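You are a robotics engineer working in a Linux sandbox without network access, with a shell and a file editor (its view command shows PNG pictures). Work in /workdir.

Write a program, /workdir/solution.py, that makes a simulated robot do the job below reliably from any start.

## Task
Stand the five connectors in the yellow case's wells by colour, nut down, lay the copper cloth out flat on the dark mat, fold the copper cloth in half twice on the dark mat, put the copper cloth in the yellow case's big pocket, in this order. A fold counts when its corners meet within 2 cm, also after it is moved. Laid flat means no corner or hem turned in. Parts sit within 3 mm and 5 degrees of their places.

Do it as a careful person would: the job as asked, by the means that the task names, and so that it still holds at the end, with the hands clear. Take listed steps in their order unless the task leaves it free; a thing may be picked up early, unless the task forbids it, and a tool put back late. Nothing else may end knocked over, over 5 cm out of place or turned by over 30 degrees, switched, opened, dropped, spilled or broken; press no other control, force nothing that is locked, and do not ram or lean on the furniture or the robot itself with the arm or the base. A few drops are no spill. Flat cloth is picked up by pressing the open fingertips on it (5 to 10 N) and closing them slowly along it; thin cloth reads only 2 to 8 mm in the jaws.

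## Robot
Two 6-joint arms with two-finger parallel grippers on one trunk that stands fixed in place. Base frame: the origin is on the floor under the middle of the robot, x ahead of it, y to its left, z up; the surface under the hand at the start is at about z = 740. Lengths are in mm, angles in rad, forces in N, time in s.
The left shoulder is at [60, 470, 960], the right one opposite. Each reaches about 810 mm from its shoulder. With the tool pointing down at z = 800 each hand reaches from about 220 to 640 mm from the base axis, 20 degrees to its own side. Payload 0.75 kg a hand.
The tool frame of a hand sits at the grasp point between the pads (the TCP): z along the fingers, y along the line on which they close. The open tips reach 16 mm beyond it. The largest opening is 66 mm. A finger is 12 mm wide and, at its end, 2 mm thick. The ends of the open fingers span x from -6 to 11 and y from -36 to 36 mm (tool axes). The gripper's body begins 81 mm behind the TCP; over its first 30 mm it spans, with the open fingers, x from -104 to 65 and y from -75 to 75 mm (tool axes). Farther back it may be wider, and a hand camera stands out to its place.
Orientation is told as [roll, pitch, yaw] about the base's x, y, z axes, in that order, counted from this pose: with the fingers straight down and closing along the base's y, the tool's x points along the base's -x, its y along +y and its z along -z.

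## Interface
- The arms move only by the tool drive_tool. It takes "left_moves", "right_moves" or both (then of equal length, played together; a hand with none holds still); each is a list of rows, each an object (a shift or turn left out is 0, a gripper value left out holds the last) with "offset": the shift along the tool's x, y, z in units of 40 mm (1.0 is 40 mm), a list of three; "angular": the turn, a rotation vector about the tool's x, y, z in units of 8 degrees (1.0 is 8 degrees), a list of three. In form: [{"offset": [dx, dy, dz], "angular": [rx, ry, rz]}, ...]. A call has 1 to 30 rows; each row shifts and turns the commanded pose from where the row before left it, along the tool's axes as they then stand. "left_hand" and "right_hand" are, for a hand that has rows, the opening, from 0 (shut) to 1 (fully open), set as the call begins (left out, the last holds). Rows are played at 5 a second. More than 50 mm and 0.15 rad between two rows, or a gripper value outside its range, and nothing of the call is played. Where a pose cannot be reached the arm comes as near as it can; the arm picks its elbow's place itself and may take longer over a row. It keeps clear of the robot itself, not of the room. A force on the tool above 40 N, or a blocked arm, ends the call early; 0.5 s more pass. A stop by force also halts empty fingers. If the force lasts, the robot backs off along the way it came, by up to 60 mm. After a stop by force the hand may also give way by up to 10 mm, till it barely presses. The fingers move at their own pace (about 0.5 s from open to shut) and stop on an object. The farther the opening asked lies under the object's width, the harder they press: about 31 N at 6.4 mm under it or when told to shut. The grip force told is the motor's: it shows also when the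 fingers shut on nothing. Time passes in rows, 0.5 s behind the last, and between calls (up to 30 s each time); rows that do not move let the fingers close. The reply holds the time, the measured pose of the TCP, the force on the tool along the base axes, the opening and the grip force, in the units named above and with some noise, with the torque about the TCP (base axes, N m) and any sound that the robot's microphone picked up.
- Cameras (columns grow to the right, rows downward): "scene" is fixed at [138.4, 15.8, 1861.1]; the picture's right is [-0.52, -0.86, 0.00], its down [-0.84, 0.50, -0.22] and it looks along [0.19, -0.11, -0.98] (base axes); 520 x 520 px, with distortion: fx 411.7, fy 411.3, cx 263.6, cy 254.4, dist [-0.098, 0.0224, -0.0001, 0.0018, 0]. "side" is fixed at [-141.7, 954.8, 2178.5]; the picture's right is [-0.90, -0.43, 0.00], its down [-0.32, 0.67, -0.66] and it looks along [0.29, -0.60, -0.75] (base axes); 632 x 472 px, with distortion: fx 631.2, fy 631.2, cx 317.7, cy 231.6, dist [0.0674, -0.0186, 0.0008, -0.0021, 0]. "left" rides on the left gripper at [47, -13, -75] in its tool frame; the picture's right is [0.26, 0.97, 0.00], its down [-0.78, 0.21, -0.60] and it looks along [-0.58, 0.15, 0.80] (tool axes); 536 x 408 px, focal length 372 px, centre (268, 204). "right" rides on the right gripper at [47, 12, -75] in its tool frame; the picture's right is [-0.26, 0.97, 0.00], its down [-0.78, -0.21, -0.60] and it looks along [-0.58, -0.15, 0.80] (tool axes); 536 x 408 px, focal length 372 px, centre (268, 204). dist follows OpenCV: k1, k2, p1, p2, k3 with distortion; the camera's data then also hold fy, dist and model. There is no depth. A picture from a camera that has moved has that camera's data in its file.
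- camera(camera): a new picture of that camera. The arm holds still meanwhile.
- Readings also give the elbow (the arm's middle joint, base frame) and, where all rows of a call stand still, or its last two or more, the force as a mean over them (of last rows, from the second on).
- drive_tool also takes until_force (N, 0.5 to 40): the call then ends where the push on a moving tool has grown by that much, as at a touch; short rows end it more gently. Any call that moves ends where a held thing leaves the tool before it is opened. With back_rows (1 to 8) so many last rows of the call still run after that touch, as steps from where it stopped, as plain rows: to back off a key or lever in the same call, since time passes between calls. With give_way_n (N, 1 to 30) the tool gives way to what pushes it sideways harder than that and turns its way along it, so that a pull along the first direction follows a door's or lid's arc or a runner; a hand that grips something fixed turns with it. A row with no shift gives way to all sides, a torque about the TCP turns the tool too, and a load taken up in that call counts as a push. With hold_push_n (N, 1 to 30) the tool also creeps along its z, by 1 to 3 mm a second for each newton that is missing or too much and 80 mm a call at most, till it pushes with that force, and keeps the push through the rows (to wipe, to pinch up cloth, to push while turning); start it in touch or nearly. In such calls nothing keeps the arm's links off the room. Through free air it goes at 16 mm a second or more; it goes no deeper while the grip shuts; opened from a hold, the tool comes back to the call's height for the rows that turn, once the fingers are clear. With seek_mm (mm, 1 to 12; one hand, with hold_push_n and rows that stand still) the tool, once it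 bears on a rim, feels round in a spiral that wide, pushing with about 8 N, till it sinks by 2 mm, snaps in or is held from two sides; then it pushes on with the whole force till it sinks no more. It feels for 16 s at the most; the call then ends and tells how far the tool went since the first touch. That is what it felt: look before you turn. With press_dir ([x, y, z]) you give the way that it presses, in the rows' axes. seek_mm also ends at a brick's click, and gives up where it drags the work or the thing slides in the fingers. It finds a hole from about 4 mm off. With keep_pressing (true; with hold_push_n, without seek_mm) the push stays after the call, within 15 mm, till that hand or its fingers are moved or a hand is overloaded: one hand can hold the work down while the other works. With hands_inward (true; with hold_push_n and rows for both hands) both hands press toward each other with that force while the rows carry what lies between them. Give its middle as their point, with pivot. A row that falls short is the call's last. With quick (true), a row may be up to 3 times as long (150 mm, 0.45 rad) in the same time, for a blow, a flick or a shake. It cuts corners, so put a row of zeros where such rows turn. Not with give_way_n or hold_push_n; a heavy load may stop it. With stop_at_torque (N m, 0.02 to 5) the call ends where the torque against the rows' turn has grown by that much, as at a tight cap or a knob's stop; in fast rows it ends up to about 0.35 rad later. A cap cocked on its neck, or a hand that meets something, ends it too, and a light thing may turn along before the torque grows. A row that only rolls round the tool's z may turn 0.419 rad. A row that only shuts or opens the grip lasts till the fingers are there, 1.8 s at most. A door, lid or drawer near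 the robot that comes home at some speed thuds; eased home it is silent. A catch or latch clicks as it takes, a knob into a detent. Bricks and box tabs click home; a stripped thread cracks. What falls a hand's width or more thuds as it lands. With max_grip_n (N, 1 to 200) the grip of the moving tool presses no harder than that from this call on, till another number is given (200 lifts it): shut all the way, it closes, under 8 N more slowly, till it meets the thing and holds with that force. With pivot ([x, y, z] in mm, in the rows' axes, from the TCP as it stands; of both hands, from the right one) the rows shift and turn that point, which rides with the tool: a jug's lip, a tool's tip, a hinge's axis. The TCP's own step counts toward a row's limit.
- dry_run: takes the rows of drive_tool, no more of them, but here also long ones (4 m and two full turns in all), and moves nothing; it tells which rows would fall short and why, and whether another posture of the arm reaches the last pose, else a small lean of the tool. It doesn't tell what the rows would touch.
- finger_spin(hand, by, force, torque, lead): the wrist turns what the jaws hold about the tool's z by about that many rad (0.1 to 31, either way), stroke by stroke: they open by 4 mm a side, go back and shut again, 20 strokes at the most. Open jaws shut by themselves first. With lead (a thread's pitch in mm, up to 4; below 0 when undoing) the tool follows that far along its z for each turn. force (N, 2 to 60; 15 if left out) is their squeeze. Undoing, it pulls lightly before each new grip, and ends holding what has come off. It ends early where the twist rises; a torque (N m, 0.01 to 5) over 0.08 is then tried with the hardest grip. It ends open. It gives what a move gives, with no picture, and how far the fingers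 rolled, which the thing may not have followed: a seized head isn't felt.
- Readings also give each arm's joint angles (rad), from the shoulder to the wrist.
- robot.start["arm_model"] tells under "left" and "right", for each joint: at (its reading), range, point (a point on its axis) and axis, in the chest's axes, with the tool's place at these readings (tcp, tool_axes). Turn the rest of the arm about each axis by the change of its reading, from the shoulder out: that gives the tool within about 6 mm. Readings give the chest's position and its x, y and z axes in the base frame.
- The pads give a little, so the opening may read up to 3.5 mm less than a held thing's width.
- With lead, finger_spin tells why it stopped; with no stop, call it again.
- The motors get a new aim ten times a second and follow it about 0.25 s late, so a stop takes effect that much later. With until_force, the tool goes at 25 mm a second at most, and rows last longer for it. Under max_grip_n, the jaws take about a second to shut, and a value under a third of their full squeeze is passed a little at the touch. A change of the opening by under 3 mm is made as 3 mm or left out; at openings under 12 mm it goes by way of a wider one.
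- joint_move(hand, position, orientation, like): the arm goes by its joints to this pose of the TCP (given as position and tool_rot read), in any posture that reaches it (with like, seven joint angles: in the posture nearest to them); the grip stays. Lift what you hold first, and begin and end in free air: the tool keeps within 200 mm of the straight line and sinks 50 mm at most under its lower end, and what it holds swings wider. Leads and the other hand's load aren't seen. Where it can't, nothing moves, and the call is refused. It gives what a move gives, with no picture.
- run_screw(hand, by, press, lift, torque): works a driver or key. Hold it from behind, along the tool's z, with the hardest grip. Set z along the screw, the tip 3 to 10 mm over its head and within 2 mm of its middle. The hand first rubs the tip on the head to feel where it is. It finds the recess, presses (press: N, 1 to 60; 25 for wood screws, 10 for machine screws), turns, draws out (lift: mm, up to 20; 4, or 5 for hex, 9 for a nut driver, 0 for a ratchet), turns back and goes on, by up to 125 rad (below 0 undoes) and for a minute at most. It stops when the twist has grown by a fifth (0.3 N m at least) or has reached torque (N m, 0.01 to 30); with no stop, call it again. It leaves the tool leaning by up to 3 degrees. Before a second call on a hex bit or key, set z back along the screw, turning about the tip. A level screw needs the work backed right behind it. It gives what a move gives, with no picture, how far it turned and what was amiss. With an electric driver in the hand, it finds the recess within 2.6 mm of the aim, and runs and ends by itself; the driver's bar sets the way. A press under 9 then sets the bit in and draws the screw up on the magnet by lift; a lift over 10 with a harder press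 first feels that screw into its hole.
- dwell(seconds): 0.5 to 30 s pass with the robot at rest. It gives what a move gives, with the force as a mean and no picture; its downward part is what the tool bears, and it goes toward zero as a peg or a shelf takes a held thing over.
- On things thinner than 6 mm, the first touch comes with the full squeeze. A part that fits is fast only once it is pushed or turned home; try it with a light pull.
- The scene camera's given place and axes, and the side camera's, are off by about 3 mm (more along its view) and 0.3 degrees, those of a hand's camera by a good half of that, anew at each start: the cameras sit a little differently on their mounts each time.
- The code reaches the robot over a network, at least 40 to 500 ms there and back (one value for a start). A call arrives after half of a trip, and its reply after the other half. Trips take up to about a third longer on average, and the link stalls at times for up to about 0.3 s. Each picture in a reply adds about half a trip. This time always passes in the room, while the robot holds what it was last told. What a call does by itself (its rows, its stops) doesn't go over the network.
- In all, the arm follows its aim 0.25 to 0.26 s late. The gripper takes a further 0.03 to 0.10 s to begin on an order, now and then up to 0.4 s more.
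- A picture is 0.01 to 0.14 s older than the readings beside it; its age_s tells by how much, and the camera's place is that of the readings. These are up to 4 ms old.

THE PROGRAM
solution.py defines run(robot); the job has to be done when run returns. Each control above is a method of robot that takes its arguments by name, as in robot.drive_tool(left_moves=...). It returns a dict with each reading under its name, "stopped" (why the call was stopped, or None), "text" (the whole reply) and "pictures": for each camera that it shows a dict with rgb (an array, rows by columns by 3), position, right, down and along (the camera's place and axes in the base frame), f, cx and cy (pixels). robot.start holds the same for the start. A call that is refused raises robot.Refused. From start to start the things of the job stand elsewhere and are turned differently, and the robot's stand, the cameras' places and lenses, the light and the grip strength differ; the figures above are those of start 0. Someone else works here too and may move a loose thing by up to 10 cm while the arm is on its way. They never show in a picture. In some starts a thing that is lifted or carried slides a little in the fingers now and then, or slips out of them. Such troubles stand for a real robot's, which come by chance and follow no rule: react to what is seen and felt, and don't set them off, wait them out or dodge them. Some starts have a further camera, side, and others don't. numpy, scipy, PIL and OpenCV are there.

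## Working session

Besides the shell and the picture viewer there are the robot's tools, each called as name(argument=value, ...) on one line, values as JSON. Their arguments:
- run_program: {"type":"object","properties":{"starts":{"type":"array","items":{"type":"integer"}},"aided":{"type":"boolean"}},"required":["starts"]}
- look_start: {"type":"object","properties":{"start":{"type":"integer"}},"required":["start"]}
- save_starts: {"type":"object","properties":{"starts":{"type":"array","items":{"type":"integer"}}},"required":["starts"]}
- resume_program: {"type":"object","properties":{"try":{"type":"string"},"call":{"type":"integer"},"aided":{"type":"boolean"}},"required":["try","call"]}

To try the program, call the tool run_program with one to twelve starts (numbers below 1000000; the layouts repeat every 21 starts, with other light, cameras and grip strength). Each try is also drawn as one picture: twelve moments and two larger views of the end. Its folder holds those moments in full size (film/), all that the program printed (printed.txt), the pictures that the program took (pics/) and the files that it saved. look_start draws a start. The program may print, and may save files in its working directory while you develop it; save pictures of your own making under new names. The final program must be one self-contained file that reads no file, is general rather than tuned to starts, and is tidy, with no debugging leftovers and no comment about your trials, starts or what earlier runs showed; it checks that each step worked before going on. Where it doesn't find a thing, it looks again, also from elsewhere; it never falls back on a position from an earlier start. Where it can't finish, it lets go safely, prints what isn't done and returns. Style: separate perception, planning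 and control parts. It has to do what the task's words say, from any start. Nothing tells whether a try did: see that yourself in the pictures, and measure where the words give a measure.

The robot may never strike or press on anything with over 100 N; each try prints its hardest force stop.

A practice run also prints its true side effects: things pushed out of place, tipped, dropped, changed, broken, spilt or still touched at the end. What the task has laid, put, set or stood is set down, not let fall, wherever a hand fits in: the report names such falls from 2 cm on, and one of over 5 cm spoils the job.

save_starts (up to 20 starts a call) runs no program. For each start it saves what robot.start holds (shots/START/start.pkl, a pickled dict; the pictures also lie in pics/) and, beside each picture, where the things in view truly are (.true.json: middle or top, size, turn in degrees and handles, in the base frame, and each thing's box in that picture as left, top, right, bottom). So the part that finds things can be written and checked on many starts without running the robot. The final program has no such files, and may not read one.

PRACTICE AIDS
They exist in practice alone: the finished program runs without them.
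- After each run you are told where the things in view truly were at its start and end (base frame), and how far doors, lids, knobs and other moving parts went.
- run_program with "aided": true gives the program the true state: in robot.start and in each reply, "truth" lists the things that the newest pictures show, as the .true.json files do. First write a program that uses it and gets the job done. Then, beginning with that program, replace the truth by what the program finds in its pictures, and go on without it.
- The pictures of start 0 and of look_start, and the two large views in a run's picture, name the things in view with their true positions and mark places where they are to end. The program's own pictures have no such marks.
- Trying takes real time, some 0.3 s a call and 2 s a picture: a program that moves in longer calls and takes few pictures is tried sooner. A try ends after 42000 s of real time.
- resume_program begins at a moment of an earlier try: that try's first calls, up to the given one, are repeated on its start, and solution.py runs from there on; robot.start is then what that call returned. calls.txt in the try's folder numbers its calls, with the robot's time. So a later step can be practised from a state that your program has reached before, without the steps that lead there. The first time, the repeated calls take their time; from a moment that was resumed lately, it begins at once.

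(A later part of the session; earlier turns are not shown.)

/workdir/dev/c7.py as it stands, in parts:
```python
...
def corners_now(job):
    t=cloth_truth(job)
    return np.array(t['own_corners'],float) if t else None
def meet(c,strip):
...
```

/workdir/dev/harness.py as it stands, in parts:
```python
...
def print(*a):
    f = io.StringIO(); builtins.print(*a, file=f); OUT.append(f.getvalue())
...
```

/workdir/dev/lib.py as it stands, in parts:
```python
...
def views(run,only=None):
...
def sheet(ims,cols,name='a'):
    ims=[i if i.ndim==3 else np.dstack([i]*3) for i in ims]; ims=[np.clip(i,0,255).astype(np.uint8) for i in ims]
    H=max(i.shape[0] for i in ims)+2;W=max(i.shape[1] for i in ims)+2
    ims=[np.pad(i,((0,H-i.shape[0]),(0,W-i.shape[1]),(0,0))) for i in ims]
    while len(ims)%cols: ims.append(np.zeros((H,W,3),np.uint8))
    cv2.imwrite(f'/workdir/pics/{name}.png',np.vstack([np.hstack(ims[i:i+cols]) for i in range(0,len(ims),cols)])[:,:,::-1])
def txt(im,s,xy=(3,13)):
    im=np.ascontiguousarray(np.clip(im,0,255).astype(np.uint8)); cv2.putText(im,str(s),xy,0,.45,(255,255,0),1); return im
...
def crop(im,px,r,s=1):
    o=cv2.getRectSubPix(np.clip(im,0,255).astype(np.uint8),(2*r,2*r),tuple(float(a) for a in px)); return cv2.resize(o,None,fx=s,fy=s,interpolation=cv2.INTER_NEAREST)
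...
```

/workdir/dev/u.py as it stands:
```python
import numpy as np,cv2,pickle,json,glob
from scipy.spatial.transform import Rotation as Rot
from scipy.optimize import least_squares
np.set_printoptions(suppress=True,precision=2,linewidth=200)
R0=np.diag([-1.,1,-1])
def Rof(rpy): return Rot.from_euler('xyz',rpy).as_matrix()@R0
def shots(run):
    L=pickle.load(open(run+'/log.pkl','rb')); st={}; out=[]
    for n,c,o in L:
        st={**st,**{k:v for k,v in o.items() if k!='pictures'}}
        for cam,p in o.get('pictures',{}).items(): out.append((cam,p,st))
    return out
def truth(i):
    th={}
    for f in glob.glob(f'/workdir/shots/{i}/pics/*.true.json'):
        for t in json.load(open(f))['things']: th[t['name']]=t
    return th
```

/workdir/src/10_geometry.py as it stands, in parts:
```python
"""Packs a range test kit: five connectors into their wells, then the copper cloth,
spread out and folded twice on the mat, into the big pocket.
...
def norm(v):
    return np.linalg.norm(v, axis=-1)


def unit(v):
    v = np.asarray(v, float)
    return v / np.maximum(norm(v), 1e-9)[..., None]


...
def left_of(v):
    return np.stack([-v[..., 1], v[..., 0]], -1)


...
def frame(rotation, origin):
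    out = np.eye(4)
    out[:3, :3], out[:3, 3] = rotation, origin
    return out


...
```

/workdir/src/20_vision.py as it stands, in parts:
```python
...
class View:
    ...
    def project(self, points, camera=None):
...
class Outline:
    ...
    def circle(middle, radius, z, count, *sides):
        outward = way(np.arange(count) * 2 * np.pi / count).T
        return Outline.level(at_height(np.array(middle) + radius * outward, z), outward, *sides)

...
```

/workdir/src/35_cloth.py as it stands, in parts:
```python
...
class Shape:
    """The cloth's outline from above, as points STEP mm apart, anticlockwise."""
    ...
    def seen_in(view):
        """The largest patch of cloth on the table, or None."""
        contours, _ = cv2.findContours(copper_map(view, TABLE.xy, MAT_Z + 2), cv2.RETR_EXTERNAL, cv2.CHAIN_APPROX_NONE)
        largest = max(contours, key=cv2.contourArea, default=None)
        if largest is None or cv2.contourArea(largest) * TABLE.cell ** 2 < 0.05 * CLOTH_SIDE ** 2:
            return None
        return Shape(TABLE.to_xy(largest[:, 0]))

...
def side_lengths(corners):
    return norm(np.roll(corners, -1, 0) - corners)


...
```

```bash
cd /workdir/dev; cat > t53.py <<'EOF'
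import sys,glob,re,json,numpy as np
for run in sorted(sum([glob.glob(f'/workdir/runs/{b}_*') for b in sys.argv[1].split(',')],[])):
    L=[l for l in open(run+'/log.txt') if 'text:' not in l]
    for i,l in enumerate(L):
        if ' QUARTER ' in l:
            blk=[]
            for m in L[i+1:]:
                blk.append(m)
                if 'SHAPE' in m or 'SETBACK' in m: break
            if 'SETBACK' in blk[-1]: print(run[-11:],'setback',blk[-1].strip()); continue
            def C(m):
                r=re.findall(r'\[\[[-\d,\[\]]*\]\]',m); return np.array(json.loads(r[-1])) if r else None
            c0=C(blk[0]); 
            if c0 is None: continue
            left=np.argsort(-c0[:,1])[:2]; right=np.argsort(-c0[:,1])[2:]
            # lower layer of strip ends outside
            lo=lambda p:p[np.argmin(c0[p,2])]; up=lambda p:p[np.argmax(c0[p,2])]
            if lo(left)==up(left) or lo(right)==up(right): print(run[-11:],'ambiguous'); 
            o=[lo(left),up(left),up(right),lo(right)]
            def S(c):
                c=c[o]; return ' '.join('%4d%4d%3d |'%tuple(c[k]-c[3]) for k in range(3))
            hem=[m for m in blk if 'touch' in m]
            pl=[re.findall(r'at\[(-?\d+),(-?\d+)\]',m)[0] for m in hem]
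            gl=[m for m in blk if 'gaps' in m]
            tl=[re.findall(r"'\[(-?\d+),(-?\d+)",m)[0] for m in gl]
            mid=c0[:,1].mean()
            print(run[-11:],'call',l.split()[0],'F1: L',(c0[o[1]]-c0[o[0]]).tolist(),'R',(c0[o[2]]-c0[o[3]]).tolist(),'skew',int(c0[o[0],0]-c0[o[3],0]),'pinch-mid',[int(p[1])-int(mid) for p in tl[-2:]],'gap',[re.findall(r'gaps \[(.*?)\]',m)[0] for m in gl[-2:]])
            for m in blk:
                if any(k in m for k in ('hanging','low ','SHAPE')) and C(m) is not None:
                    c=C(m); D=np.linalg.norm(c[:,None]-c[None],axis=2).max()
                    print('      %-8s'%m.split()[1],S(c),'%3d'%D,c[o[3]].tolist(),re.findall(r"'(\[.*?\])'",m))
EOF
python3 t53.py 058,059
```

```text
058_start60 setback [243] SETBACK the fingers get no hold on the cloth
058_start60 setback [284] SETBACK the fingers get no hold on the cloth
058_start60 setback [363] SETBACK the way is blocked
058_start62 setback [202] SETBACK the fingers get no hold on the cloth
058_start62 ambiguous
058_start62 call [205] F1: L [-3, 3, 4] R [0, 0, 0] skew 0 pinch-mid [-2, -1] gap ['2.0', '2.7']
      low         7  15  2 |   13  23  6 |    0   0  0 |  27 [319, 22, 743] ['[345,-99,40]', '[493,-101,12]']
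      SHAPE       7  14  2 |   12  20  7 |    0   0  0 |  24 [321, 5, 743] []
058_start63 setback [355] SETBACK the cloth has left the fingers
058_start64 setback [316] SETBACK the fingers get no hold on the cloth
058_start64 call [319] F1: L [0, -11, 12] R [-3, 0, 1] skew -10 pinch-mid [-4, 6] gap ['2.1', '6.3']
      low        -4   3  1 |   11   8 13 |  -15 -17  3 |  37 [335, 33, 743] ['[348,-100,36]', '[500,-99,11]']
      SHAPE      -4   2  1 |   11   7 13 |  -14 -14  3 |  34 [336, 18, 743] []
058_start65 call [205] F1: L [-3, -1, 1] R [3, 3, 14] skew 1 pinch-mid [-6, 0] gap ['3.5', '8.8']
      low        16 -11 16 |   21   7 25 |    1 -11 -1 |  37 [317, 34, 744] ['[344,-97,34]', '[493,-97,14]']
      SHAPE      17 -12 16 |   21   6 25 |    0 -12 -1 |  37 [317, 15, 744] []
058_start67 call [199] F1: L [-8, 1, 6] R [1, 5, 12] skew 11 pinch-mid [-10, -8] gap ['2.0', '8.1']
      low        11 315  8 |   -7 304  7 |   -4  23 11 | 315 [323, -176, 743] ['[329,-18,21]']
      low        -6   0 10 |   -2   5 10 |   -3  -5 -2 |  15 [385, 44, 745] ['[392,-95,32]', '[537,-100,10]']
      SHAPE      -5   0  9 |   -1   5  9 |   -2  -2 -2 |  13 [384, 23, 745] []
058_start68 ambiguous
058_start68 call [154] F1: L [0, 0, 0] R [0, 0, 0] skew 4 pinch-mid [-12, -4] gap ['2.2', '2.2']
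      low         0 318 -1 |    0 318 -1 |    0   0  0 | 318 [328, -177, 744] ['[332,-20,20]']
      low         3  11  5 |    3  11  5 |    0   0  0 |  15 [335, 37, 744] ['[344,-95,30]', '[486,-99,13]']
      SHAPE       3   9  5 |    3   9  5 |    0   0  0 |  16 [334, 17, 744] []
058_start69 setback [246] SETBACK the fingers get no hold on the cloth
058_start69 setback [286] SETBACK the fingers get no hold on the cloth
058_start69 call [289] F1: L [-1, -5, 9] R [5, 4, 11] skew -1 pinch-mid [-7, 3] gap ['3.1', '8.2']
      low        -2  -2  0 |   -2   4 14 |  -10 -20  0 |  28 [330, 42, 743] ['[340,-98,34]', '[481,-94,14]']
      SHAPE      -2  -2  1 |   -1   3 14 |  -11 -19  0 |  27 [338, 29, 743] []
058_start70 setback [224] SETBACK the fingers get no hold on the cloth
058_start70 setback [266] SETBACK the fingers get no hold on the cloth
058_start70 setback [306] SETBACK the fingers get no hold on the cloth
058_start70 setback [345] SETBACK the fingers get no hold on the cloth
058_start70 setback [386] SETBACK the fingers get no hold on the cloth
059_start72 ambiguous
059_start72 call [140] F1: L [-7, -8, 6] R [0, 0, 0] skew 5 pinch-mid [-6, -3] gap ['2.6', '6.7']
      hanging    15  -1 -4 |   14  23  5 |    0   0  0 |  41 [305, 95, 760] ['[318,87,161]', '[472,82,150]']
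      low        15   9 -4 |   18   9  5 |    0   0  0 |  30 [320, 34, 749] ['[341,-98,32]', '[491,-102,10]']
      SHAPE      17   9 -5 |   20   9  4 |    0   0  0 |  29 [321, 19, 750] []
059_start73 call [207] F1: L [-3, -3, 8] R [0, -4, 10] skew 0 pinch-mid [-3, 3] gap ['1.9', '8.4']
      hanging    13  -6  2 |   10  13  4 |   16 -21 -8 |  36 [303, 81, 761] ['[320,87,159]', '[468,85,150]']
      low        10   9 -6 |   16   8  2 |   -1 -10 -7 |  26 [323, 30, 750] ['[342,-98,34]', '[487,-100,11]']
      SHAPE      11   9 -6 |   16   9  2 |    1  -5 -7 |  22 [325, 14, 750] []
059_start74 call [212] F1: L [9, 2, 1] R [4, -2, 15] skew -2 pinch-mid [-3, 3] gap ['2.3', '7.6']
      hanging    -5  11 11 |    1  16  4 |    4 -25 10 |  41 [318, 86, 754] ['[318,87,159]', '[468,86,151]']
      low        -6  -3  8 |   -1   1 10 |   -7 -13  0 |  18 [334, 38, 743] ['[342,-98,33]', '[491,-98,12]']
      SHAPE      -4  -3  9 |    1   0 10 |   -7 -14  0 |  18 [334, 21, 743] []
059_start76 ambiguous
059_start76 call [196] F1: L [0, 0, 0] R [0, 0, 0] skew 28 pinch-mid [-6, -9] gap ['3.2', '8.2']
      hanging    21  -9 -8 |   21  -9 -8 |    0   0  0 |  25 [315, 102, 757] ['[322,90,158]', '[478,83,150]']
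      low        16   9 -8 |   16   9 -8 |    0   0  0 |  20 [314, 33, 754] ['[335,-99,30]', '[488,-100,9]']
      SHAPE      16   7 -9 |   16   7 -9 |    0   0  0 |  19 [320, 23, 754] []
059_start77 call [136] F1: L [-3, -6, 8] R [-4, -6, 5] skew -5 pinch-mid [-8, -2] gap ['2.2', '4.4']
      hanging    -3  20 -3 |    4  37  3 |   -5  -3 -1 |  41 [309, 82, 757] ['[316,87,161]', '[454,83,151]']
      low        -9   5  0 |    3   7 14 |   -3  -6  0 |  20 [314, 38, 743] ['[323,-100,33]', '[460,-97,14]']
      SHAPE      -9   5 -1 |    3   5 13 |   -2  -3 -1 |  18 [317, 20, 744] []
059_start77 call [385] F1: L [-2, -1, 10] R [5, 12, 12] skew -4 pinch-mid [-10, -4] gap ['2.2', '2.2']
      hanging     8  13  0 |    8  23  3 |   17 -16 10 |  40 [302, 84, 751] ['[317,85,160]', '[452,86,150]']
      low         9   9  5 |   13   8 14 |   22 -11 -3 |  27 [300, 38, 746] ['[323,-99,32]', '[455,-97,12]']
      SHAPE      10   9  6 |   13   7 15 |   22 -11 -2 |  26 [300, 18, 745] []
059_start79 ambiguous
059_start79 call [149] F1: L [0, 0, 0] R [-6, -4, 1] skew 3 pinch-mid [-3, 0] gap ['2.5', '6.1']
      hanging     9   6 -4 |    9   6 -4 |    0 -10 -2 |  39 [317, 83, 757] ['[317,86,161]', '[457,84,150]']
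      low         4   8  1 |    4   8  1 |   -6 -13 -3 |  26 [357, 37, 746] ['[372,-96,33]', '[506,-97,11]']
      SHAPE       3   8  1 |    3   8  1 |   -5  -8 -2 |  26 [363, 18, 745] []
059_start80 call [137] F1: L [-4, -4, 7] R [-1, -3, 1] skew -2 pinch-mid [-6, 2] gap ['1.9', '4.3']
      hanging    12  -3 -1 |   21  43 -6 |   10  -7-11 |  51 [309, 91, 756] ['[318,87,163]', '[447,89,149]']
      low         5   7  1 |   16  23  9 |    7   8 -1 |  29 [303, 32, 744] ['[325,-99,36]', '[450,-96,12]']
      SHAPE       5   6  1 |   17  22  8 |    6   9 -1 |  28 [303, 13, 745] []
059_start81 setback [215] SETBACK stopped in row 4 (left hand): the held thing left the tool; the commanded pose is now the measured one
059_start82 call [262] F1: L [1, -5, 13] R [-4, 1, 2] skew -2 pinch-mid [-5, 1] gap ['2.2', '2.2']
      hanging    -3  29 -3 |    0  47  3 |    5   6 -4 |  47 [321, 69, 759] ['[319,87,161]', '[478,87,151]']
      low         4   5 15 |   14   5 23 |    9  -8  0 |  27 [323, 35, 743] ['[335,-100,33]', '[492,-101,9]']
      SHAPE       4   5 14 |   13   5 23 |    9  -5  0 |  26 [329, 22, 743] []
059_start83 ambiguous
059_start83 call [139] F1: L [0, 0, 0] R [-3, -6, 4] skew 2 pinch-mid [-4, -2] gap ['3.2', '7.2']
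      hanging     9  -6 -6 |    9  -6 -6 |   -6 -20  4 |  26 [320, 93, 757] ['[318,87,160]', '[469,83,151]']
      low         1  17 -5 |    1  17 -5 |   -6  -7 -9 |  25 [328, 27, 752] ['[340,-99,32]', '[486,-99,13]']
      SHAPE       0  17 -5 |    0  17 -5 |   -8  -5-10 |  23 [329, 8, 753] []
```

```bash
cd /workdir/runs; for r in 057_* 058_* 059_*; do grep -v 'text:' $r/log.txt | awk -v r=$r '/ SHAPE /{s=$0; getline f; getline m; if(w){print r, "  after", s; print m; w=0}; prev=s; pm=m; if (m ~ / STOW /){w=1;print r,"before",prev}} / STOW /{w=1; print r,"before",prev; print pm} w&&/touch|gaps|low|SETB/{print}' ; done | cut -c1-200
```

```text
058_start62 before [251] SHAPE 0.276/0.27 true [[321,5,743],[326,8,746],[328,19,745],[333,25,750]]
      MEET 24 
   [263] touch 48 r miss[-2,-1,-1] at[420,-130] yaw 6 lean 9
   [266] gaps [9.5] at ['[420,-103,1][-2,20]'] [[321,5,743],[325,9,746],[328,19,745],[334,23,750]]
   [269] low ['[467,-422,23]'] [[383,-301,745],[386,-299,747],[388,-294,748],[390,-295,752]]
058_start62   after [276] SHAPE 0.237/0.26 true [[382,-316,745],[385,-314,747],[387,-310,748],[390,-311,752]]
      MEET 12 beyond -5
058_start65 before [251] SHAPE 0.269/0.26 true [[317,15,744],[317,3,743],[338,21,769],[334,3,760]]
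      MEET 38 
   [263] touch 48 r miss[-1,0,-1] at[418,-127] yaw 7 lean 9
   [266] gaps [8.8] at ['[423,-105,0][-1,20]'] [[317,15,744],[317,3,743],[337,23,766],[334,3,760]]
   [269] low ['[467,-423,22]'] [[373,-298,747],[375,-303,745],[378,-300,758],[381,-298,757]]
058_start65   after [276] SHAPE 0.234/0.27 true [[371,-315,747],[373,-320,745],[376,-318,758],[379,-316,758]]
      MEET 15 beyond -6
058_start67 before [266] SHAPE 0.266/0.26 true [[384,23,745],[382,21,743],[383,28,754],[379,23,754]]
      MEET 13 
   [277] touch 48 r miss[-1,1,-1] at[467,-121] yaw 3 lean 9
   [280] gaps [8.7] at ['[470,-100,2][-1,20]'] [[384,23,745],[382,21,743],[381,29,754],[378,24,753]]
   [283] low ['[514,-427,21]'] [[434,-300,747],[433,-300,745],[429,-301,759],[430,-302,756]]
058_start67   after [290] SHAPE 0.239/0.26 true [[436,-317,748],[434,-317,745],[430,-320,758],[431,-319,756]]
      MEET 14 beyond -4
058_start68 before [223] SHAPE 0.266/0.26 true [[340,27,747],[334,17,744],[337,26,749],[339,11,748]]
      MEET 16 
   [234] touch 48 r miss[0,1,-1] at[425,-120] yaw 3 lean 9
   [237] gaps [4.0] at ['[423,-96,0][-2,21]'] [[340,27,747],[334,17,744],[337,26,749],[339,8,748]]
   [240] low ['[468,-426,24]'] [[393,-299,748],[390,-309,747],[395,-304,749],[394,-323,750]]
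058_start68   after [247] SHAPE 0.248/0.26 true [[395,-310,748],[391,-320,747],[397,-315,749],[395,-334,750]]
      MEET 24 beyond 4
058_start69 before [338] SHAPE 0.259/0.25 true [[338,29,743],[336,27,744],[337,32,757],[327,10,743]]
      MEET 28 
   [349] touch 48 r miss[-2,-1,-1] at[411,-121] yaw 1 lean 9
   [352] gaps [3.6] at ['[419,-88,5][1,22]'] [[337,34,743],[336,33,744],[336,35,758],[327,13,743]]
   [355] low ['[463,-426,22]'] [[376,-305,746],[375,-306,747],[375,-310,760],[375,-310,745]]
058_start69   after [362] SHAPE 0.228/0.26 true [[377,-316,746],[376,-318,747],[376,-321,760],[375,-321,745]]
      MEET 15 beyond -7
059_start72 before [212] SHAPE 0.245/0.24 true [[386,20,743],[382,26,743],[349,24,767],[345,18,765]]
      MEET 47 
   [223] touch 48 r miss[0,0,-1] at[423,-127] yaw -3 lean 9
   [226] gaps [11.4] at ['[428,-102,1][2,20]'] [[386,20,743],[382,26,743],[348,25,763],[344,18,761]]
   [229] low ['[470,-429,26]'] [[407,-298,745],[378,-292,745],[396,-291,753],[394,-299,756]]
059_start72   after [236] SHAPE 0.239/0.27 true [[406,-313,745],[377,-307,745],[395,-307,754],[393,-314,756]]
      MEET 30 beyond -10
059_start76 before [268] SHAPE 0.260/0.26 true [[339,22,747],[329,13,756],[323,-8,746],[322,-11,747]]
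      MEET 37 
   [280] touch 48 r miss[0,1,-1] at[410,-130] yaw 5 lean 9
   [283] gaps [7.1] at ['[413,-105,0][-2,21]'] [[339,22,747],[330,15,757],[322,-6,746],[323,-10,747]]
   [286] low ['[465,-427,25]'] [[387,-300,748],[387,-307,761],[379,-335,748],[381,-337,750]]
059_start76   after [293] SHAPE 0.253/0.28 true [[387,-308,748],[387,-314,761],[378,-342,748],[380,-345,750]]
      MEET 38 beyond 0
059_start77 before [211] SHAPE 0.267/0.26 true [[326,7,743],[326,11,745],[327,15,746],[336,11,759]]
      MEET 19 
   [223] touch 48 r miss[1,1,0] at[410,-139] yaw 1 lean 9
   [226] gaps [8.8] at ['[408,-114,0][-1,20]'] [[325,8,743],[327,17,743],[328,20,744],[337,18,758]]
   [229] low ['[466,-479,27]'] [[383,-346,745],[386,-340,745],[386,-338,747],[389,-356,760]]
059_start77   after [236] SHAPE 0.238/0.27 true [[383,-359,745],[386,-353,745],[386,-351,747],[389,-369,759]]
      MEET 22 beyond -16
059_start80 before [210] SHAPE 0.252/0.25 true [[334,1,755],[325,11,746],[327,19,748],[331,20,766]]
      MEET 23 
   [221] touch 48 r miss[0,0,-1] at[404,-131] yaw 1 lean 9
   [224] gaps [10.1] at ['[405,-101,0][0,21]'] [[335,4,755],[325,14,746],[328,22,748],[332,23,765]]
   [227] low ['[468,-474,26]'] [[389,-337,745],[383,-339,746],[387,-332,747],[390,-346,757]]
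059_start80   after [234] SHAPE 0.232/0.26 true [[389,-354,745],[383,-355,746],[388,-349,747],[390,-363,756]]
      MEET 17 beyond -19
059_start82 before [336] SHAPE 0.241/0.24 true [[353,21,743],[346,25,743],[348,24,758],[351,11,767]]
      MEET 28 
   [347] touch 48 r miss[0,2,-1] at[413,-130] yaw -1 lean 9
   [350] gaps [9.2] at ['[411,-106,1][0,21]'] [[353,22,743],[345,27,743],[347,27,757],[349,14,766]]
   [353] low ['[464,-430,26]'] [[401,-293,745],[391,-292,745],[393,-292,759],[395,-316,768]]
059_start82   after [360] SHAPE 0.231/0.26 true [[406,-304,745],[396,-302,745],[399,-303,759],[398,-327,768]]
      MEET 34 beyond -15
```

```bash
cd /workdir/dev; cat t41.py; cat lib.py; cd ../runs; grep -n -B3 closeup 059_*/log.txt | grep -E 'closeup|MEET' | cut -c1-80 | paste - - | awk '{print $1,$3,$5}'
```

```text
from lib import *
# t41.py run:call,call ... picture sheet over runs
ims=[]
for a in sys.argv[2:]:
    r,cs=a.split(':'); cs=[int(c) for c in cs.split(',')]
    r=r if '_' in r else sorted(glob.glob('/workdir/runs/*_start'+r))[-1].split('/')[-1]
    for v in views(r,lambda d:d['call'] in cs):
        ims.append(txt(cv2.resize(np.clip(v.rgb*1.4,0,255).astype(np.uint8),None,fx=.8,fy=.8,interpolation=cv2.INTER_AREA)[:330],'%s %s%d'%(r.split('start')[1],v.camera[0],v.call)))
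sheet(ims,int(sys.argv[1]))
import glob,json,pickle,time,sys,os
exec(''.join(open(f).read() for f in sorted(glob.glob('/workdir/src/*.py'))))
from u import truth
np.set_printoptions(suppress=True,precision=2,linewidth=200)
def views(run,only=None):
    run='/workdir/runs/'+run; V=pickle.load(open(run+'/log.pkl','rb'))['views']
    fs=[f for f in sorted(glob.glob(run+'/pics/*.png'),key=lambda f:int(os.path.basename(f).split('_')[0])) if not os.path.basename(f).startswith('000')][-len(V):]
    out=[]
    for f,d in zip(fs,V):
        assert d['camera'] in f,(f,d['camera'])
        if only and not only(d): continue
        p=json.load(open(f[:-4]+'.json')); p['rgb']=cv2.imread(f)[:,:,::-1]; v=View(p,d['tone']); v.frame=d['frame']; v.tool=d['tool']; v.joints=d['joints']; v.gap=d['gap']; v.info=d; v.file=f; v.call=d['call']; v.camera=d['camera']; out.append(v)
    return out
def state(run,call):
    return pickle.loads(pickle.load(open('/workdir/runs/'+run+'/log.pkl','rb'))['check'][call])
def sheet(ims,cols,name='a'):
    ims=[i if i.ndim==3 else np.dstack([i]*3) for i in ims]; ims=[np.clip(i,0,255).astype(np.uint8) for i in ims]
    H=max(i.shape[0] for i in ims)+2;W=max(i.shape[1] for i in ims)+2
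    ims=[np.pad(i,((0,H-i.shape[0]),(0,W-i.shape[1]),(0,0))) for i in ims]
    while len(ims)%cols: ims.append(np.zeros((H,W,3),np.uint8))
    cv2.imwrite(f'/workdir/pics/{name}.png',np.vstack([np.hstack(ims[i:i+cols]) for i in range(0,len(ims),cols)])[:,:,::-1])
def txt(im,s,xy=(3,13)):
    im=np.ascontiguousarray(np.clip(im,0,255).astype(np.uint8)); cv2.putText(im,str(s),xy,0,.45,(255,255,0),1); return im
def ortho(v,plan,z=742):
    return v.sample(v.rgb,v.project(at_height(plan.xy,z)))
def up(im): return np.ascontiguousarray(np.swapaxes(im,0,1)[::-1,::-1])
PAL=np.array([(70,80,100),(150,110,60),(230,200,0),(255,0,0),(255,130,0),(0,60,255),(0,200,0),(255,160,170),(255,255,255),(0,0,0),(90,0,90)],np.uint8)
def crop(im,px,r,s=1):
    o=cv2.getRectSubPix(np.clip(im,0,255).astype(np.uint8),(2*r,2*r),tuple(float(a) for a in px)); return cv2.resize(o,None,fx=s,fy=s,interpolation=cv2.INTER_NEAREST)
def overlay(v,o,r=75,s=3,centre=None):
    px=v.project(o.points); c=np.rint(px.mean(0) if centre is None else centre); im=crop(v.rgb*1.4,c-.5,r,s); ok=o.agreeing(v)
    for p,k in zip(px,ok): cv2.circle(im,tuple(np.rint((p-c+r+.5)*s-.5).astype(int)),1,(0,255,255) if k else (255,0,255),-1)
    return im
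059_start72/log.txt-31- 12 [139]
059_start72/log.txt-48- 29 [190]
059_start72/log.txt-58- 47 [214]
059_start72/log.txt-67- 30 -10
059_start73/log.txt-52- 11 [206]
059_start73/log.txt-69- 22 [258]
059_start73/log.txt-79- 72 [282]
059_start74/log.txt-45- 16 [211]
059_start74/log.txt-62- 19 [262]
059_start74/log.txt-72- 74 [286]
059_start75/log.txt-59- 42 [208]
059_start76/log.txt-47- 6 [195]
059_start76/log.txt-66- 20 [246]
059_start76/log.txt-76- 37 [270]
059_start76/log.txt-85- 38 0
059_start77/log.txt-31- 10 [135]
059_start77/log.txt-48- 18 [187]
059_start77/log.txt-58- 19 [213]
059_start77/log.txt-67- 22 -16
059_start77/log.txt-111- 18 [384]
059_start77/log.txt-128- 26 [434]
059_start79/log.txt-33- 12 [148]
059_start79/log.txt-50- 26 [201]
059_start79/log.txt-60- 68 [225]
059_start80/log.txt-31- 9 [136]
059_start80/log.txt-48- 29 [187]
059_start80/log.txt-58- 23 [212]
059_start80/log.txt-67- 17 -19
059_start80/log.txt-130- 11 [425]
059_start81/log.txt-47- 14 [175]
059_start82/log.txt-61- 14 [261]
059_start82/log.txt-78- 27 [312]
059_start82/log.txt-88- 28 [338]
059_start82/log.txt-97- 34 -15
059_start83/log.txt-31- 9 [138]
059_start83/log.txt-48- 24 [189]
059_start83/log.txt-58- 10 [213]
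```

```bash
cd /workdir/dev; cat > t54.py <<'EOF'
from lib import *
# close-ups with true corners: t54.py cols run:call ...
ims=[]
for a in sys.argv[2:]:
    r,cs=a.split(':'); cs=[int(c) for c in cs.split(',')]
    r=r if '_' in r else sorted(glob.glob('/workdir/runs/*_start'+r))[-1].split('/')[-1]
    for v in views(r,lambda d:d['call'] in cs):
        t=[t for t in v.info['truth'] if t['name']=='copper cloth'][0]; c=np.array(t['own_corners'],float); px=v.project(c)
        ctr=np.rint(px.mean(0))+(0,-25); s=1.5; R=125
        g=np.clip(v.rgb*(150/np.percentile(v.rgb[...,0],90)),0,255)
        im=cv2.resize(crop(g,ctr-.5,R,1),None,fx=s,fy=s,interpolation=cv2.INTER_CUBIC)
        for p,z in zip(px,c[:,2]):
            q=tuple(np.rint((p-ctr+R+.5)*s-.5).astype(int)); cv2.circle(im,q,2,(0,255,255),-1); cv2.putText(im,'%d'%(z-743),(q[0]+4,q[1]+4),0,.35,(0,255,0),1)
        ims.append(txt(im,'%s %s%d  %d'%(r.split('start')[1],v.camera[0],v.call,norm(c[:,None]-c[None]).max())))
sheet(ims,int(sys.argv[1]))
EOF
python3 t54.py 4 72:190 73:258 74:262 76:246 77:187,434 79:201 80:187 82:312 83:189,213 77:213
```

```text
(no output)
```

View /workdir/pics/a.png

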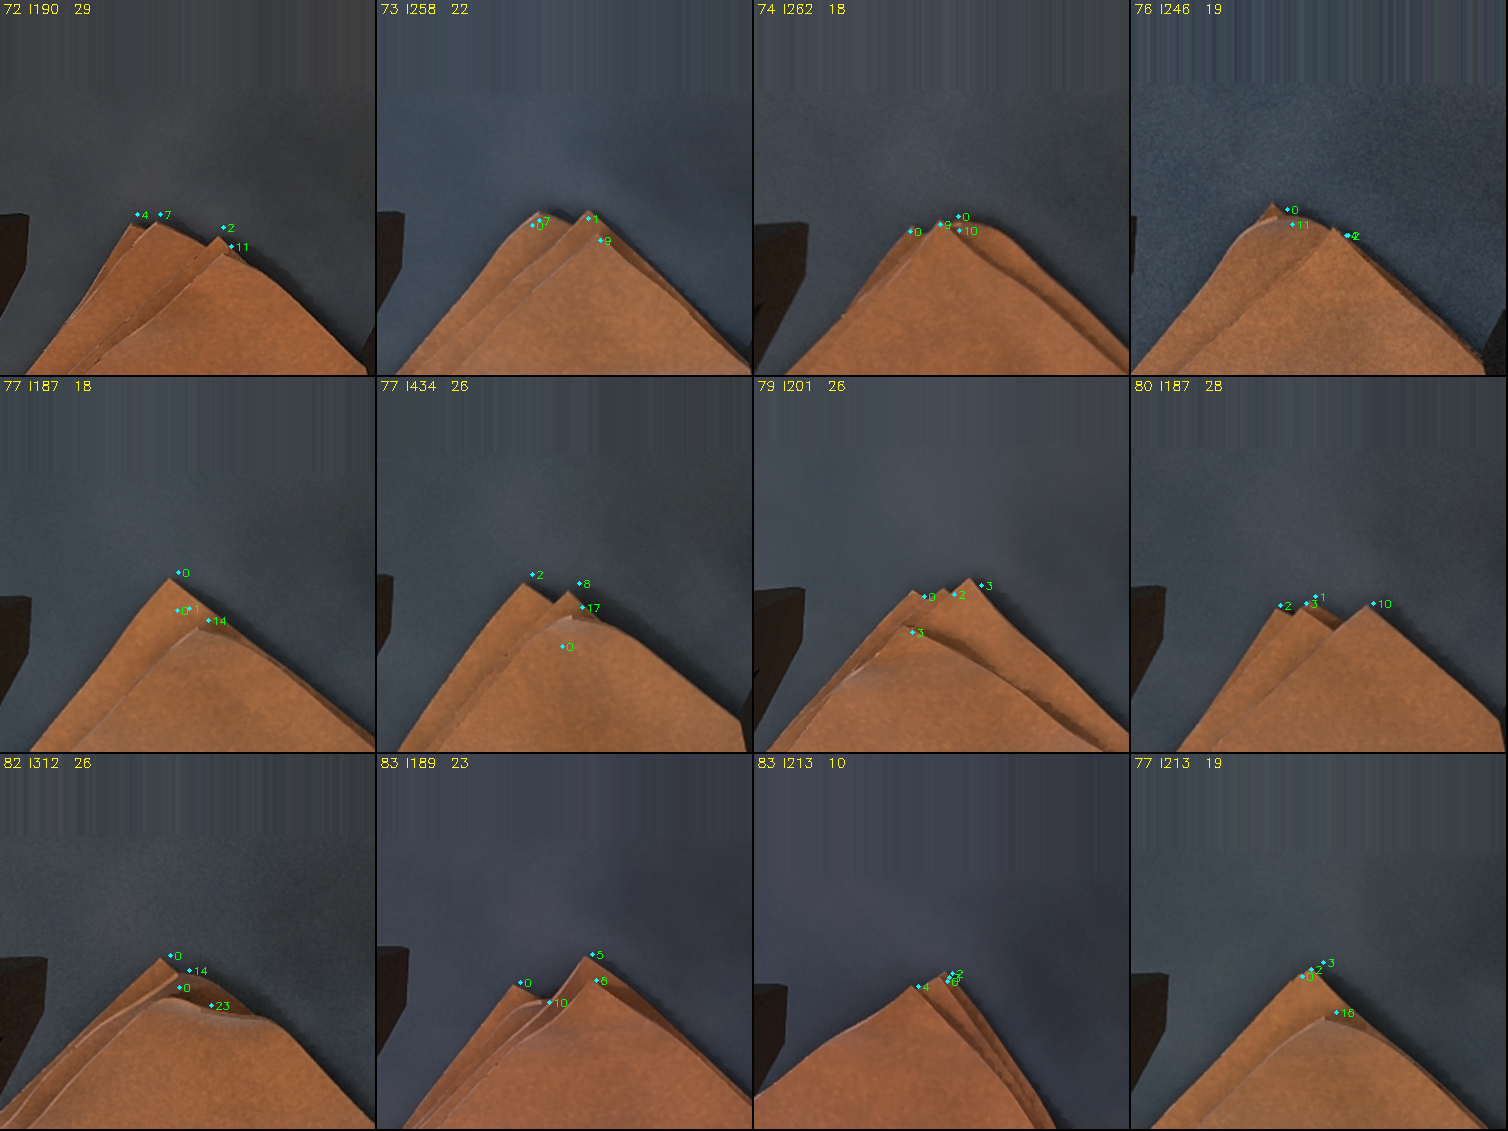

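```bash
cd /workdir/dev; cat > t55.py <<'EOF'
from lib import *
# packet outline from the scene camera against the true corner spread
rows=[]
for run in sorted(glob.glob('/workdir/runs/05[789]_*')):
    r=run.split('/')[-1]
    L=[l for l in open(run+'/log.txt') if 'text:' not in l]; calls={}; step=''
    for i,l in enumerate(L):
        for k in ('HALVE','QUARTER','SQUARE_UP','STOW','FETCH','OPEN_OUT','LAY_AGAIN'):
            if ' %s '%k in l: step=k
        if 'SETBACK' in l: step=''
        if ' SHAPE ' in l and step in('HALVE','QUARTER','SQUARE_UP','STOW'): calls[int(l.split()[0][1:-1])]=step
    for v in views(r,lambda d:d['call'] in calls):
        t=[t for t in v.info['truth'] if t['name']=='copper cloth'][0]; c=np.array(t['own_corners'],float)
        s=Shape.seen_in(v); F=s.frame(); D=norm(c[:,None]-c[None])
        if calls[v.call]=='HALVE':
            o=np.argsort(c[:,1]); print(r[-2:],v.call,'F1 ',np.rint(side_lengths(F)),'R',c[o[0]]-c[o[1]],'L',c[o[2]]-c[o[3]])
        elif D.max()<50:
            ex=unit(F[1]+F[2]-F[0]-F[3]); ey=left_of(ex); u=c[:,:2]@ex; w=c[:,:2]@ey
            print(r[-2:],v.call,calls[v.call][:3],np.rint(side_lengths(F)),'area %.3f'%s.share,'| true %.0f  x %.0f y %.0f z %.0f'%(D.max(),np.ptp(u),np.ptp(w),np.ptp(c[:,2])),'| mean corner from fold %.0f from crease %.0f'%(w.mean()-F[0]@ey,(F[1]+F[2])/2@ex-u.mean()),'top z',t['top_z'])
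EOF
python3 t55.py
```

```text
48 266 F1  [167. 314. 163. 330.] R [ 5. -2.  2.] L [-3. -2. 21.]
49 238 F1  [156. 329. 172. 345.] R [  0. -18.  -7.] L [  3. -17.  -2.]
50 248 F1  [168. 320. 164. 329.] R [  2.  -1. -15.] L [-4. -5. 11.]
51 226 F1  [169. 321. 163. 331.] R [ -9. -18. -14.] L [ 3. -2. -1.]
52 181 F1  [164. 326. 164. 328.] R [-1. -4. -1.] L [-1. -2. 13.]
53 172 F1  [168. 322. 166. 330.] R [ 2. -6. -7.] L [ 2. -2. -7.]
54 277 F1  [171. 311. 162. 328.] R [-5. -7. -3.] L [-4. -1.  1.]
55 167 F1  [164. 316. 168. 331.] R [ 3. -4. -5.] L [ 4. -2. -8.]
56 211 F1  [163. 318. 165. 332.] R [ 2. -5. -6.] L [ 3. -3. 13.]
57 225 F1  [172. 322. 165. 331.] R [-1. -3. 12.] L [-3. -2.  2.]
58 206 F1  [167. 322. 164. 331.] R [-5. -2. 10.] L [-3. -8. 12.]
59 178 F1  [171. 317. 167. 328.] R [-3. -7. -6.] L [ 4. -1. -4.]
60 201 F1  [168. 318. 165. 334.] R [ 4. -6. 15.] L [-4. -6.  0.]
61 220 F1  [161. 320. 183. 337.] R [-3. -7.  4.] L [-41.  -7.   0.]
62 161 F1  [165. 323. 166. 331.] R [13. -3.  0.] L [ 3. -5. -4.]
62 251 QUA [162. 170. 173. 172.] area 0.276 | true 24  x 13 y 19 z 7 | mean corner from fold 160 from crease 166 top z 765.0
62 276 STO [150. 156. 158. 161.] area 0.237 | true 12  x 8 y 6 z 7 | mean corner from fold 167 from crease 158 top z 759.0
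63 293 F1  [167. 320. 164. 331.] R [  2.   0. -12.] L [-4. -3.  2.]
64 275 F1  [170. 323. 166. 332.] R [-3. -3.  1.] L [ 2. -7. 11.]
64 366 QUA [163. 168. 185. 163.] area 0.275 | true 34  x 26 y 20 z 13 | mean corner from fold 155 from crease 170 top z 772.0
65 201 F1  [169. 322. 166. 330.] R [ -3.  -3. -14.] L [-3. -1.  1.]
65 251 QUA [165. 167. 171. 169.] area 0.269 | true 38  x 22 y 18 z 26 | mean corner from fold 156 from crease 162 top z 769.0
65 276 STO [151. 155. 156. 159.] area 0.234 | true 15  x 8 y 5 z 13 | mean corner from fold 164 from crease 157 top z 762.0
66 339 F1  [161. 320. 181. 335.] R [-12.  -5.   0.] L [-31. -14.  -9.]
67 195 F1  [165. 323. 166. 327.] R [ -1.  -5. -12.] L [ 8. -1. -6.]
67 266 QUA [159. 170. 168. 166.] area 0.266 | true 13  x 5 y 7 z 11 | mean corner from fold 162 from crease 158 top z 776.0
67 290 STO [153. 157. 159. 159.] area 0.239 | true 14  x 6 y 3 z 13 | mean corner from fold 166 from crease 157 top z 766.0
68 150 F1  [167. 318. 167. 328.] R [-4.  0.  0.] L [-3. -3.  0.]
68 223 QUA [170. 162. 170. 165.] area 0.266 | true 16  x 6 y 16 z 5 | mean corner from fold 157 from crease 165 top z 769.0
68 247 STO [160. 159. 157. 168.] area 0.248 | true 24  x 6 y 24 z 3 | mean corner from fold 163 from crease 162 top z 774.0
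69 205 F1  [167. 320. 164. 332.] R [ -4.  -2. -14.] L [-2. -3. 12.]
69 338 QUA [157. 158. 171. 170.] area 0.259 | true 28  x 11 y 22 z 14 | mean corner from fold 159 from crease 158 top z 770.0
69 362 STO [147. 152. 161. 156.] area 0.228 | true 15  x 2 y 5 z 15 | mean corner from fold 158 from crease 151 top z 767.0
70 182 F1  [169. 328. 162. 330.] R [ 7.  0. -2.] L [ 6. -2. -1.]
72 136 F1  [168. 323. 170. 335.] R [-4. -6.  0.] L [-7. -8.  6.]
72 188 QUA [167. 165. 184. 167.] area 0.278 | true 29  x 24 y 14 z 9 | mean corner from fold 160 from crease 171 top z 764.0
72 212 SQU [162. 157. 155. 174.] area 0.245 | true 47  x 41 y 6 z 24 | mean corner from fold 167 from crease 135 top z 772.0
72 236 STO [145. 155. 170. 160.] area 0.239 | true 30  x 29 y 7 z 11 | mean corner from fold 167 from crease 153 top z 770.0
73 203 F1  [167. 322. 164. 330.] R [ 0. -4. 10.] L [-3. -3.  8.]
73 256 QUA [165. 165. 172. 165.] area 0.267 | true 22  x 16 y 14 z 9 | mean corner from fold 156 from crease 163 top z 768.0
74 208 F1  [169. 325. 165. 334.] R [ 4. -2. 15.] L [-9. -2. -1.]
74 260 QUA [162. 164. 173. 174.] area 0.271 | true 19  x 9 y 14 z 10 | mean corner from fold 160 from crease 162 top z 767.0
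75 205 F1  [167. 313. 187. 345.] R [ 6. -8.  9.] L [-40. -14.   0.]
76 192 F1  [167. 328. 167. 328.] R [-5. -2.  0.] L [-6. -1.  0.]
76 244 QUA [170. 163. 181. 166.] area 0.277 | true 20  x 18 y 7 z 11 | mean corner from fold 161 from crease 164 top z 759.0
76 268 SQU [166. 163. 160. 169.] area 0.260 | true 37  x 19 y 32 z 10 | mean corner from fold 152 from crease 154 top z 769.0
76 293 STO [151. 167. 157. 172.] area 0.253 | true 38  x 9 y 37 z 13 | mean corner from fold 159 from crease 152 top z 769.0
77 132 F1  [169. 317. 165. 332.] R [-4. -6.  5.] L [-3. -6.  8.]
77 185 QUA [159. 166. 169. 164.] area 0.261 | true 18  x 12 y 8 z 14 | mean corner from fold 160 from crease 156 top z 771.0
77 211 SQU [164. 166. 167. 167.] area 0.267 | true 19  x 10 y 8 z 16 | mean corner from fold 165 from crease 159 top z 768.0
77 236 STO [154. 155. 156. 162.] area 0.238 | true 22  x 6 y 18 z 14 | mean corner from fold 166 from crease 154 top z 764.0
77 381 F1  [167. 315. 166. 333.] R [ -5. -12. -12.] L [-2. -1. 10.]
77 432 QUA [162. 163. 174. 166.] area 0.265 | true 26  x 21 y 21 z 17 | mean corner from fold 158 from crease 158 top z 765.0
79 145 F1  [165. 321. 163. 334.] R [-6. -4.  1.] L [ -6. -10.   0.]
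79 199 QUA [162. 166. 163. 170.] area 0.263 | true 26  x 9 y 26 z 3 | mean corner from fold 158 from crease 155 top z 772.0
80 133 F1  [166. 316. 166. 334.] R [-1. -3.  1.] L [-4. -4.  7.]
80 185 QUA [158. 169. 169. 161.] area 0.257 | true 29  x 17 y 22 z 9 | mean corner from fold 149 from crease 164 top z 763.0
80 210 SQU [156. 165. 166. 164.] area 0.252 | true 23  x 9 y 19 z 20 | mean corner from fold 155 from crease 154 top z 770.0
80 234 STO [148. 154. 157. 161.] area 0.232 | true 17  x 7 y 14 z 11 | mean corner from fold 162 from crease 155 top z 768.0
80 422 F1  [163. 321. 170. 329.] R [ -2.  -1. -11.] L [-3. -3.  0.]
81 172 F1  [164. 327. 165. 328.] R [ -7. -10.  -7.] L [ 2.  0. -1.]
82 258 F1  [170. 325. 166. 329.] R [ 4. -1. -2.] L [ 1. -5. 13.]
82 310 QUA [172. 171. 166. 164.] area 0.271 | true 27  x 13 y 10 z 23 | mean corner from fold 156 from crease 159 top z 766.0
82 336 SQU [155. 165. 147. 171.] area 0.241 | true 28  x 7 y 14 z 24 | mean corner from fold 168 from crease 137 top z 777.0
82 360 STO [151. 155. 156. 158.] area 0.231 | true 34  x 10 y 25 z 23 | mean corner from fold 161 from crease 151 top z 768.0
83 135 F1  [169. 323. 166. 334.] R [-3. -6.  4.] L [-4. -8.  0.]
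83 187 QUA [168. 164. 171. 170.] area 0.269 | true 24  x 15 y 21 z 10 | mean corner from fold 158 from crease 163 top z 768.0
83 211 SQU [169. 159. 142. 172.] area 0.245 | true 10  x 5 y 9 z 4 | mean corner from fold 168 from crease 145 top z 780.0
```

```bash
cd /workdir/runs; for r in 059_*; do grep -v 'text:' $r/log.txt | awk -v r=$r '/ SHAPE /{if(w){print; w=0}; prev=$0} / SQUARE_UP /{w=1; print r,"before",prev} w&&/touch|gaps|low|hang|SETB/{print}' ; done | cut -c1-200; cd ../dev; python3 t41.py 4 72:201 73:269 74:273 76:257 77:198 79:212 80:199 82:324 83:200 058_start68:237 058_start69:352 058_start62:266
```

```text
059_start72 before [188] SHAPE 0.278/0.27 true [[317,13,747],[321,19,750],[338,28,745],[341,28,754]]
   [198] touch 48 r miss[0,1,-1] at[420,-123] yaw 4 lean 9
   [201] gaps [12.5] at ['[423,-102,1][-1,20]'] [[317,13,747],[321,20,750],[338,29,745],[341,28,753]]
   [203] hanging ['[421,119,159]'] [[379,92,745],[379,104,743],[402,139,748],[391,149,759]]
   [205] low ['[418,-82,23]'] [[386,50,743],[380,58,743],[350,57,770],[345,51,767]]
[212] SHAPE 0.245/0.24 true [[386,20,743],[382,26,743],[349,24,767],[345,18,765]]
059_start73 before [256] SHAPE 0.267/0.26 true [[336,23,744],[325,14,750],[326,9,743],[341,23,752]]
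   [266] touch 48 r miss[0,1,-1] at[417,-124] yaw 4 lean 9
   [269] gaps [9.9] at ['[418,-100,0][-1,21]'] [[336,24,744],[325,15,750],[326,9,743],[340,22,754]]
   [271] hanging ['[421,119,159]'] [[393,-12,750],[380,-16,743],[357,121,751],[399,153,759]]
   [273] low ['[418,-83,20]'] [[397,-13,743],[382,-19,743],[335,50,744],[349,46,755]]
[280] SHAPE 0.262/0.25 true [[397,-13,743],[382,-19,743],[330,12,743],[344,10,752]]
059_start74 before [260] SHAPE 0.271/0.27 true [[334,21,743],[327,7,743],[330,18,752],[335,21,753]]
   [270] touch 48 r miss[2,1,-1] at[418,-125] yaw 2 lean 9
   [273] gaps [9.6] at ['[416,-100,0][-1,20]'] [[333,23,743],[326,8,743],[329,18,750],[334,24,753]]
   [275] hanging ['[420,121,163]'] [[380,-5,743],[383,97,754],[392,131,763],[384,39,750]]
   [277] low ['[420,-82,23]'] [[379,-6,745],[348,50,743],[356,45,769],[383,38,746]]
[284] SHAPE 0.256/0.25 true [[379,-6,743],[344,22,743],[358,11,764],[402,64,745]]
059_start76 before [244] SHAPE 0.277/0.27 true [[318,22,743],[320,23,754],[336,30,745],[335,30,747]]
   [254] touch 48 r miss[-2,0,-1] at[408,-119] yaw 3 lean 9
   [257] gaps [4.4] at ['[421,-91,2][0,21]'] [[318,22,743],[319,24,754],[333,22,746],[332,18,748]]
   [259] hanging ['[416,121,157]'] [[366,98,743],[388,136,746],[376,158,773],[383,167,783]]
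   [261] low ['[412,-82,19]'] [[348,57,747],[336,50,756],[326,29,746],[325,23,746]]
[268] SHAPE 0.260/0.26 true [[339,22,747],[329,13,756],[323,-8,746],[322,-11,747]]
059_start77 before [185] SHAPE 0.261/0.25 true [[315,17,743],[317,20,744],[308,25,743],[320,25,757]]
   [197] touch 48 r miss[-2,-2,-1] at[396,-124] yaw 2 lean 9
   [200] gaps [4.4] at ['[395,-100,0][-1,20]'] [[315,17,743],[317,21,744],[308,26,743],[320,26,757]]
   [202] hanging ['[403,118,159]'] [[380,125,757],[385,135,758],[379,143,757],[376,161,768]]
   [204] low ['[400,-84,21]'] [[335,36,743],[329,40,747],[324,44,754],[332,38,773]]
[211] SHAPE 0.267/0.26 true [[326,7,743],[326,11,745],[327,15,746],[336,11,759]]
059_start79 before [199] SHAPE 0.263/0.26 true [[358,10,743],[363,18,745],[366,26,746],[363,0,746]]
   [209] touch 48 r miss[1,1,-1] at[448,-126] yaw 5 lean 9
   [212] gaps [9.4] at ['[448,-103,1][-1,21]'] [[358,10,743],[363,19,745],[366,27,746],[363,3,746]]
   [214] hanging ['[448,121,159]'] [[411,162,745],[410,-18,743],[421,5,743],[423,144,762]]
   [216] low ['[447,-82,21]'] [[358,52,744],[414,-21,743],[421,4,743],[395,52,745]]
[223] SHAPE 0.237/0.24 true [[357,16,743],[413,-22,743],[421,5,743],[393,18,746]]
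059_start80 before [185] SHAPE 0.257/0.25 true [[309,22,744],[303,13,745],[308,19,746],[320,35,753]]
   [196] touch 48 r miss[1,1,-1] at[397,-118] yaw 4 lean 9
   [199] gaps [8.9] at ['[398,-92,0][-1,21]'] [[309,22,744],[304,15,744],[309,21,745],[320,37,752]]
   [201] hanging ['[405,120,158]'] [[367,103,743],[362,103,743],[368,109,743],[370,127,748]]
   [203] low ['[401,-80,23]'] [[336,34,754],[326,44,745],[329,53,746],[332,55,764]]
[210] SHAPE 0.252/0.25 true [[334,1,755],[325,11,746],[327,19,748],[331,20,766]]
059_start82 before [310] SHAPE 0.271/0.27 true [[338,17,743],[329,22,743],[333,27,757],[342,27,766]]
   [322] touch 48 r miss[-1,1,0] at[412,-121] yaw 1 lean 9
   [325] gaps [9.0] at ['[413,-99,1][-1,20]'] [[338,17,743],[329,23,743],[332,27,757],[341,27,765]]
   [327] hanging ['[418,118,158]'] [[398,150,751],[399,153,751],[390,174,758],[387,179,774]]
   [329] low ['[415,-83,22]'] [[353,52,743],[346,56,743],[349,55,758],[351,41,767]]
[336] SHAPE 0.241/0.24 true [[353,21,743],[346,25,743],[348,24,758],[351,11,767]]
059_start83 before [187] SHAPE 0.269/0.26 true [[321,3,743],[329,8,753],[329,25,748],[335,21,749]]
   [197] touch 48 r miss[0,0,-1] at[418,-126] yaw 5 lean 9
   [200] gaps [13.3] at ['[419,-102,1][-2,20]'] [[321,2,743],[328,10,752],[329,26,746],[335,23,748]]
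   [202] hanging ['[416,122,158]'] [[394,105,743],[403,140,751],[406,142,750],[398,136,760]]
   [204] low ['[415,-80,22]'] [[359,61,743],[359,64,745],[359,62,747],[355,55,747]]
[211] SHAPE 0.245/0.24 true [[361,26,743],[360,29,745],[360,28,746],[356,20,747]]
```

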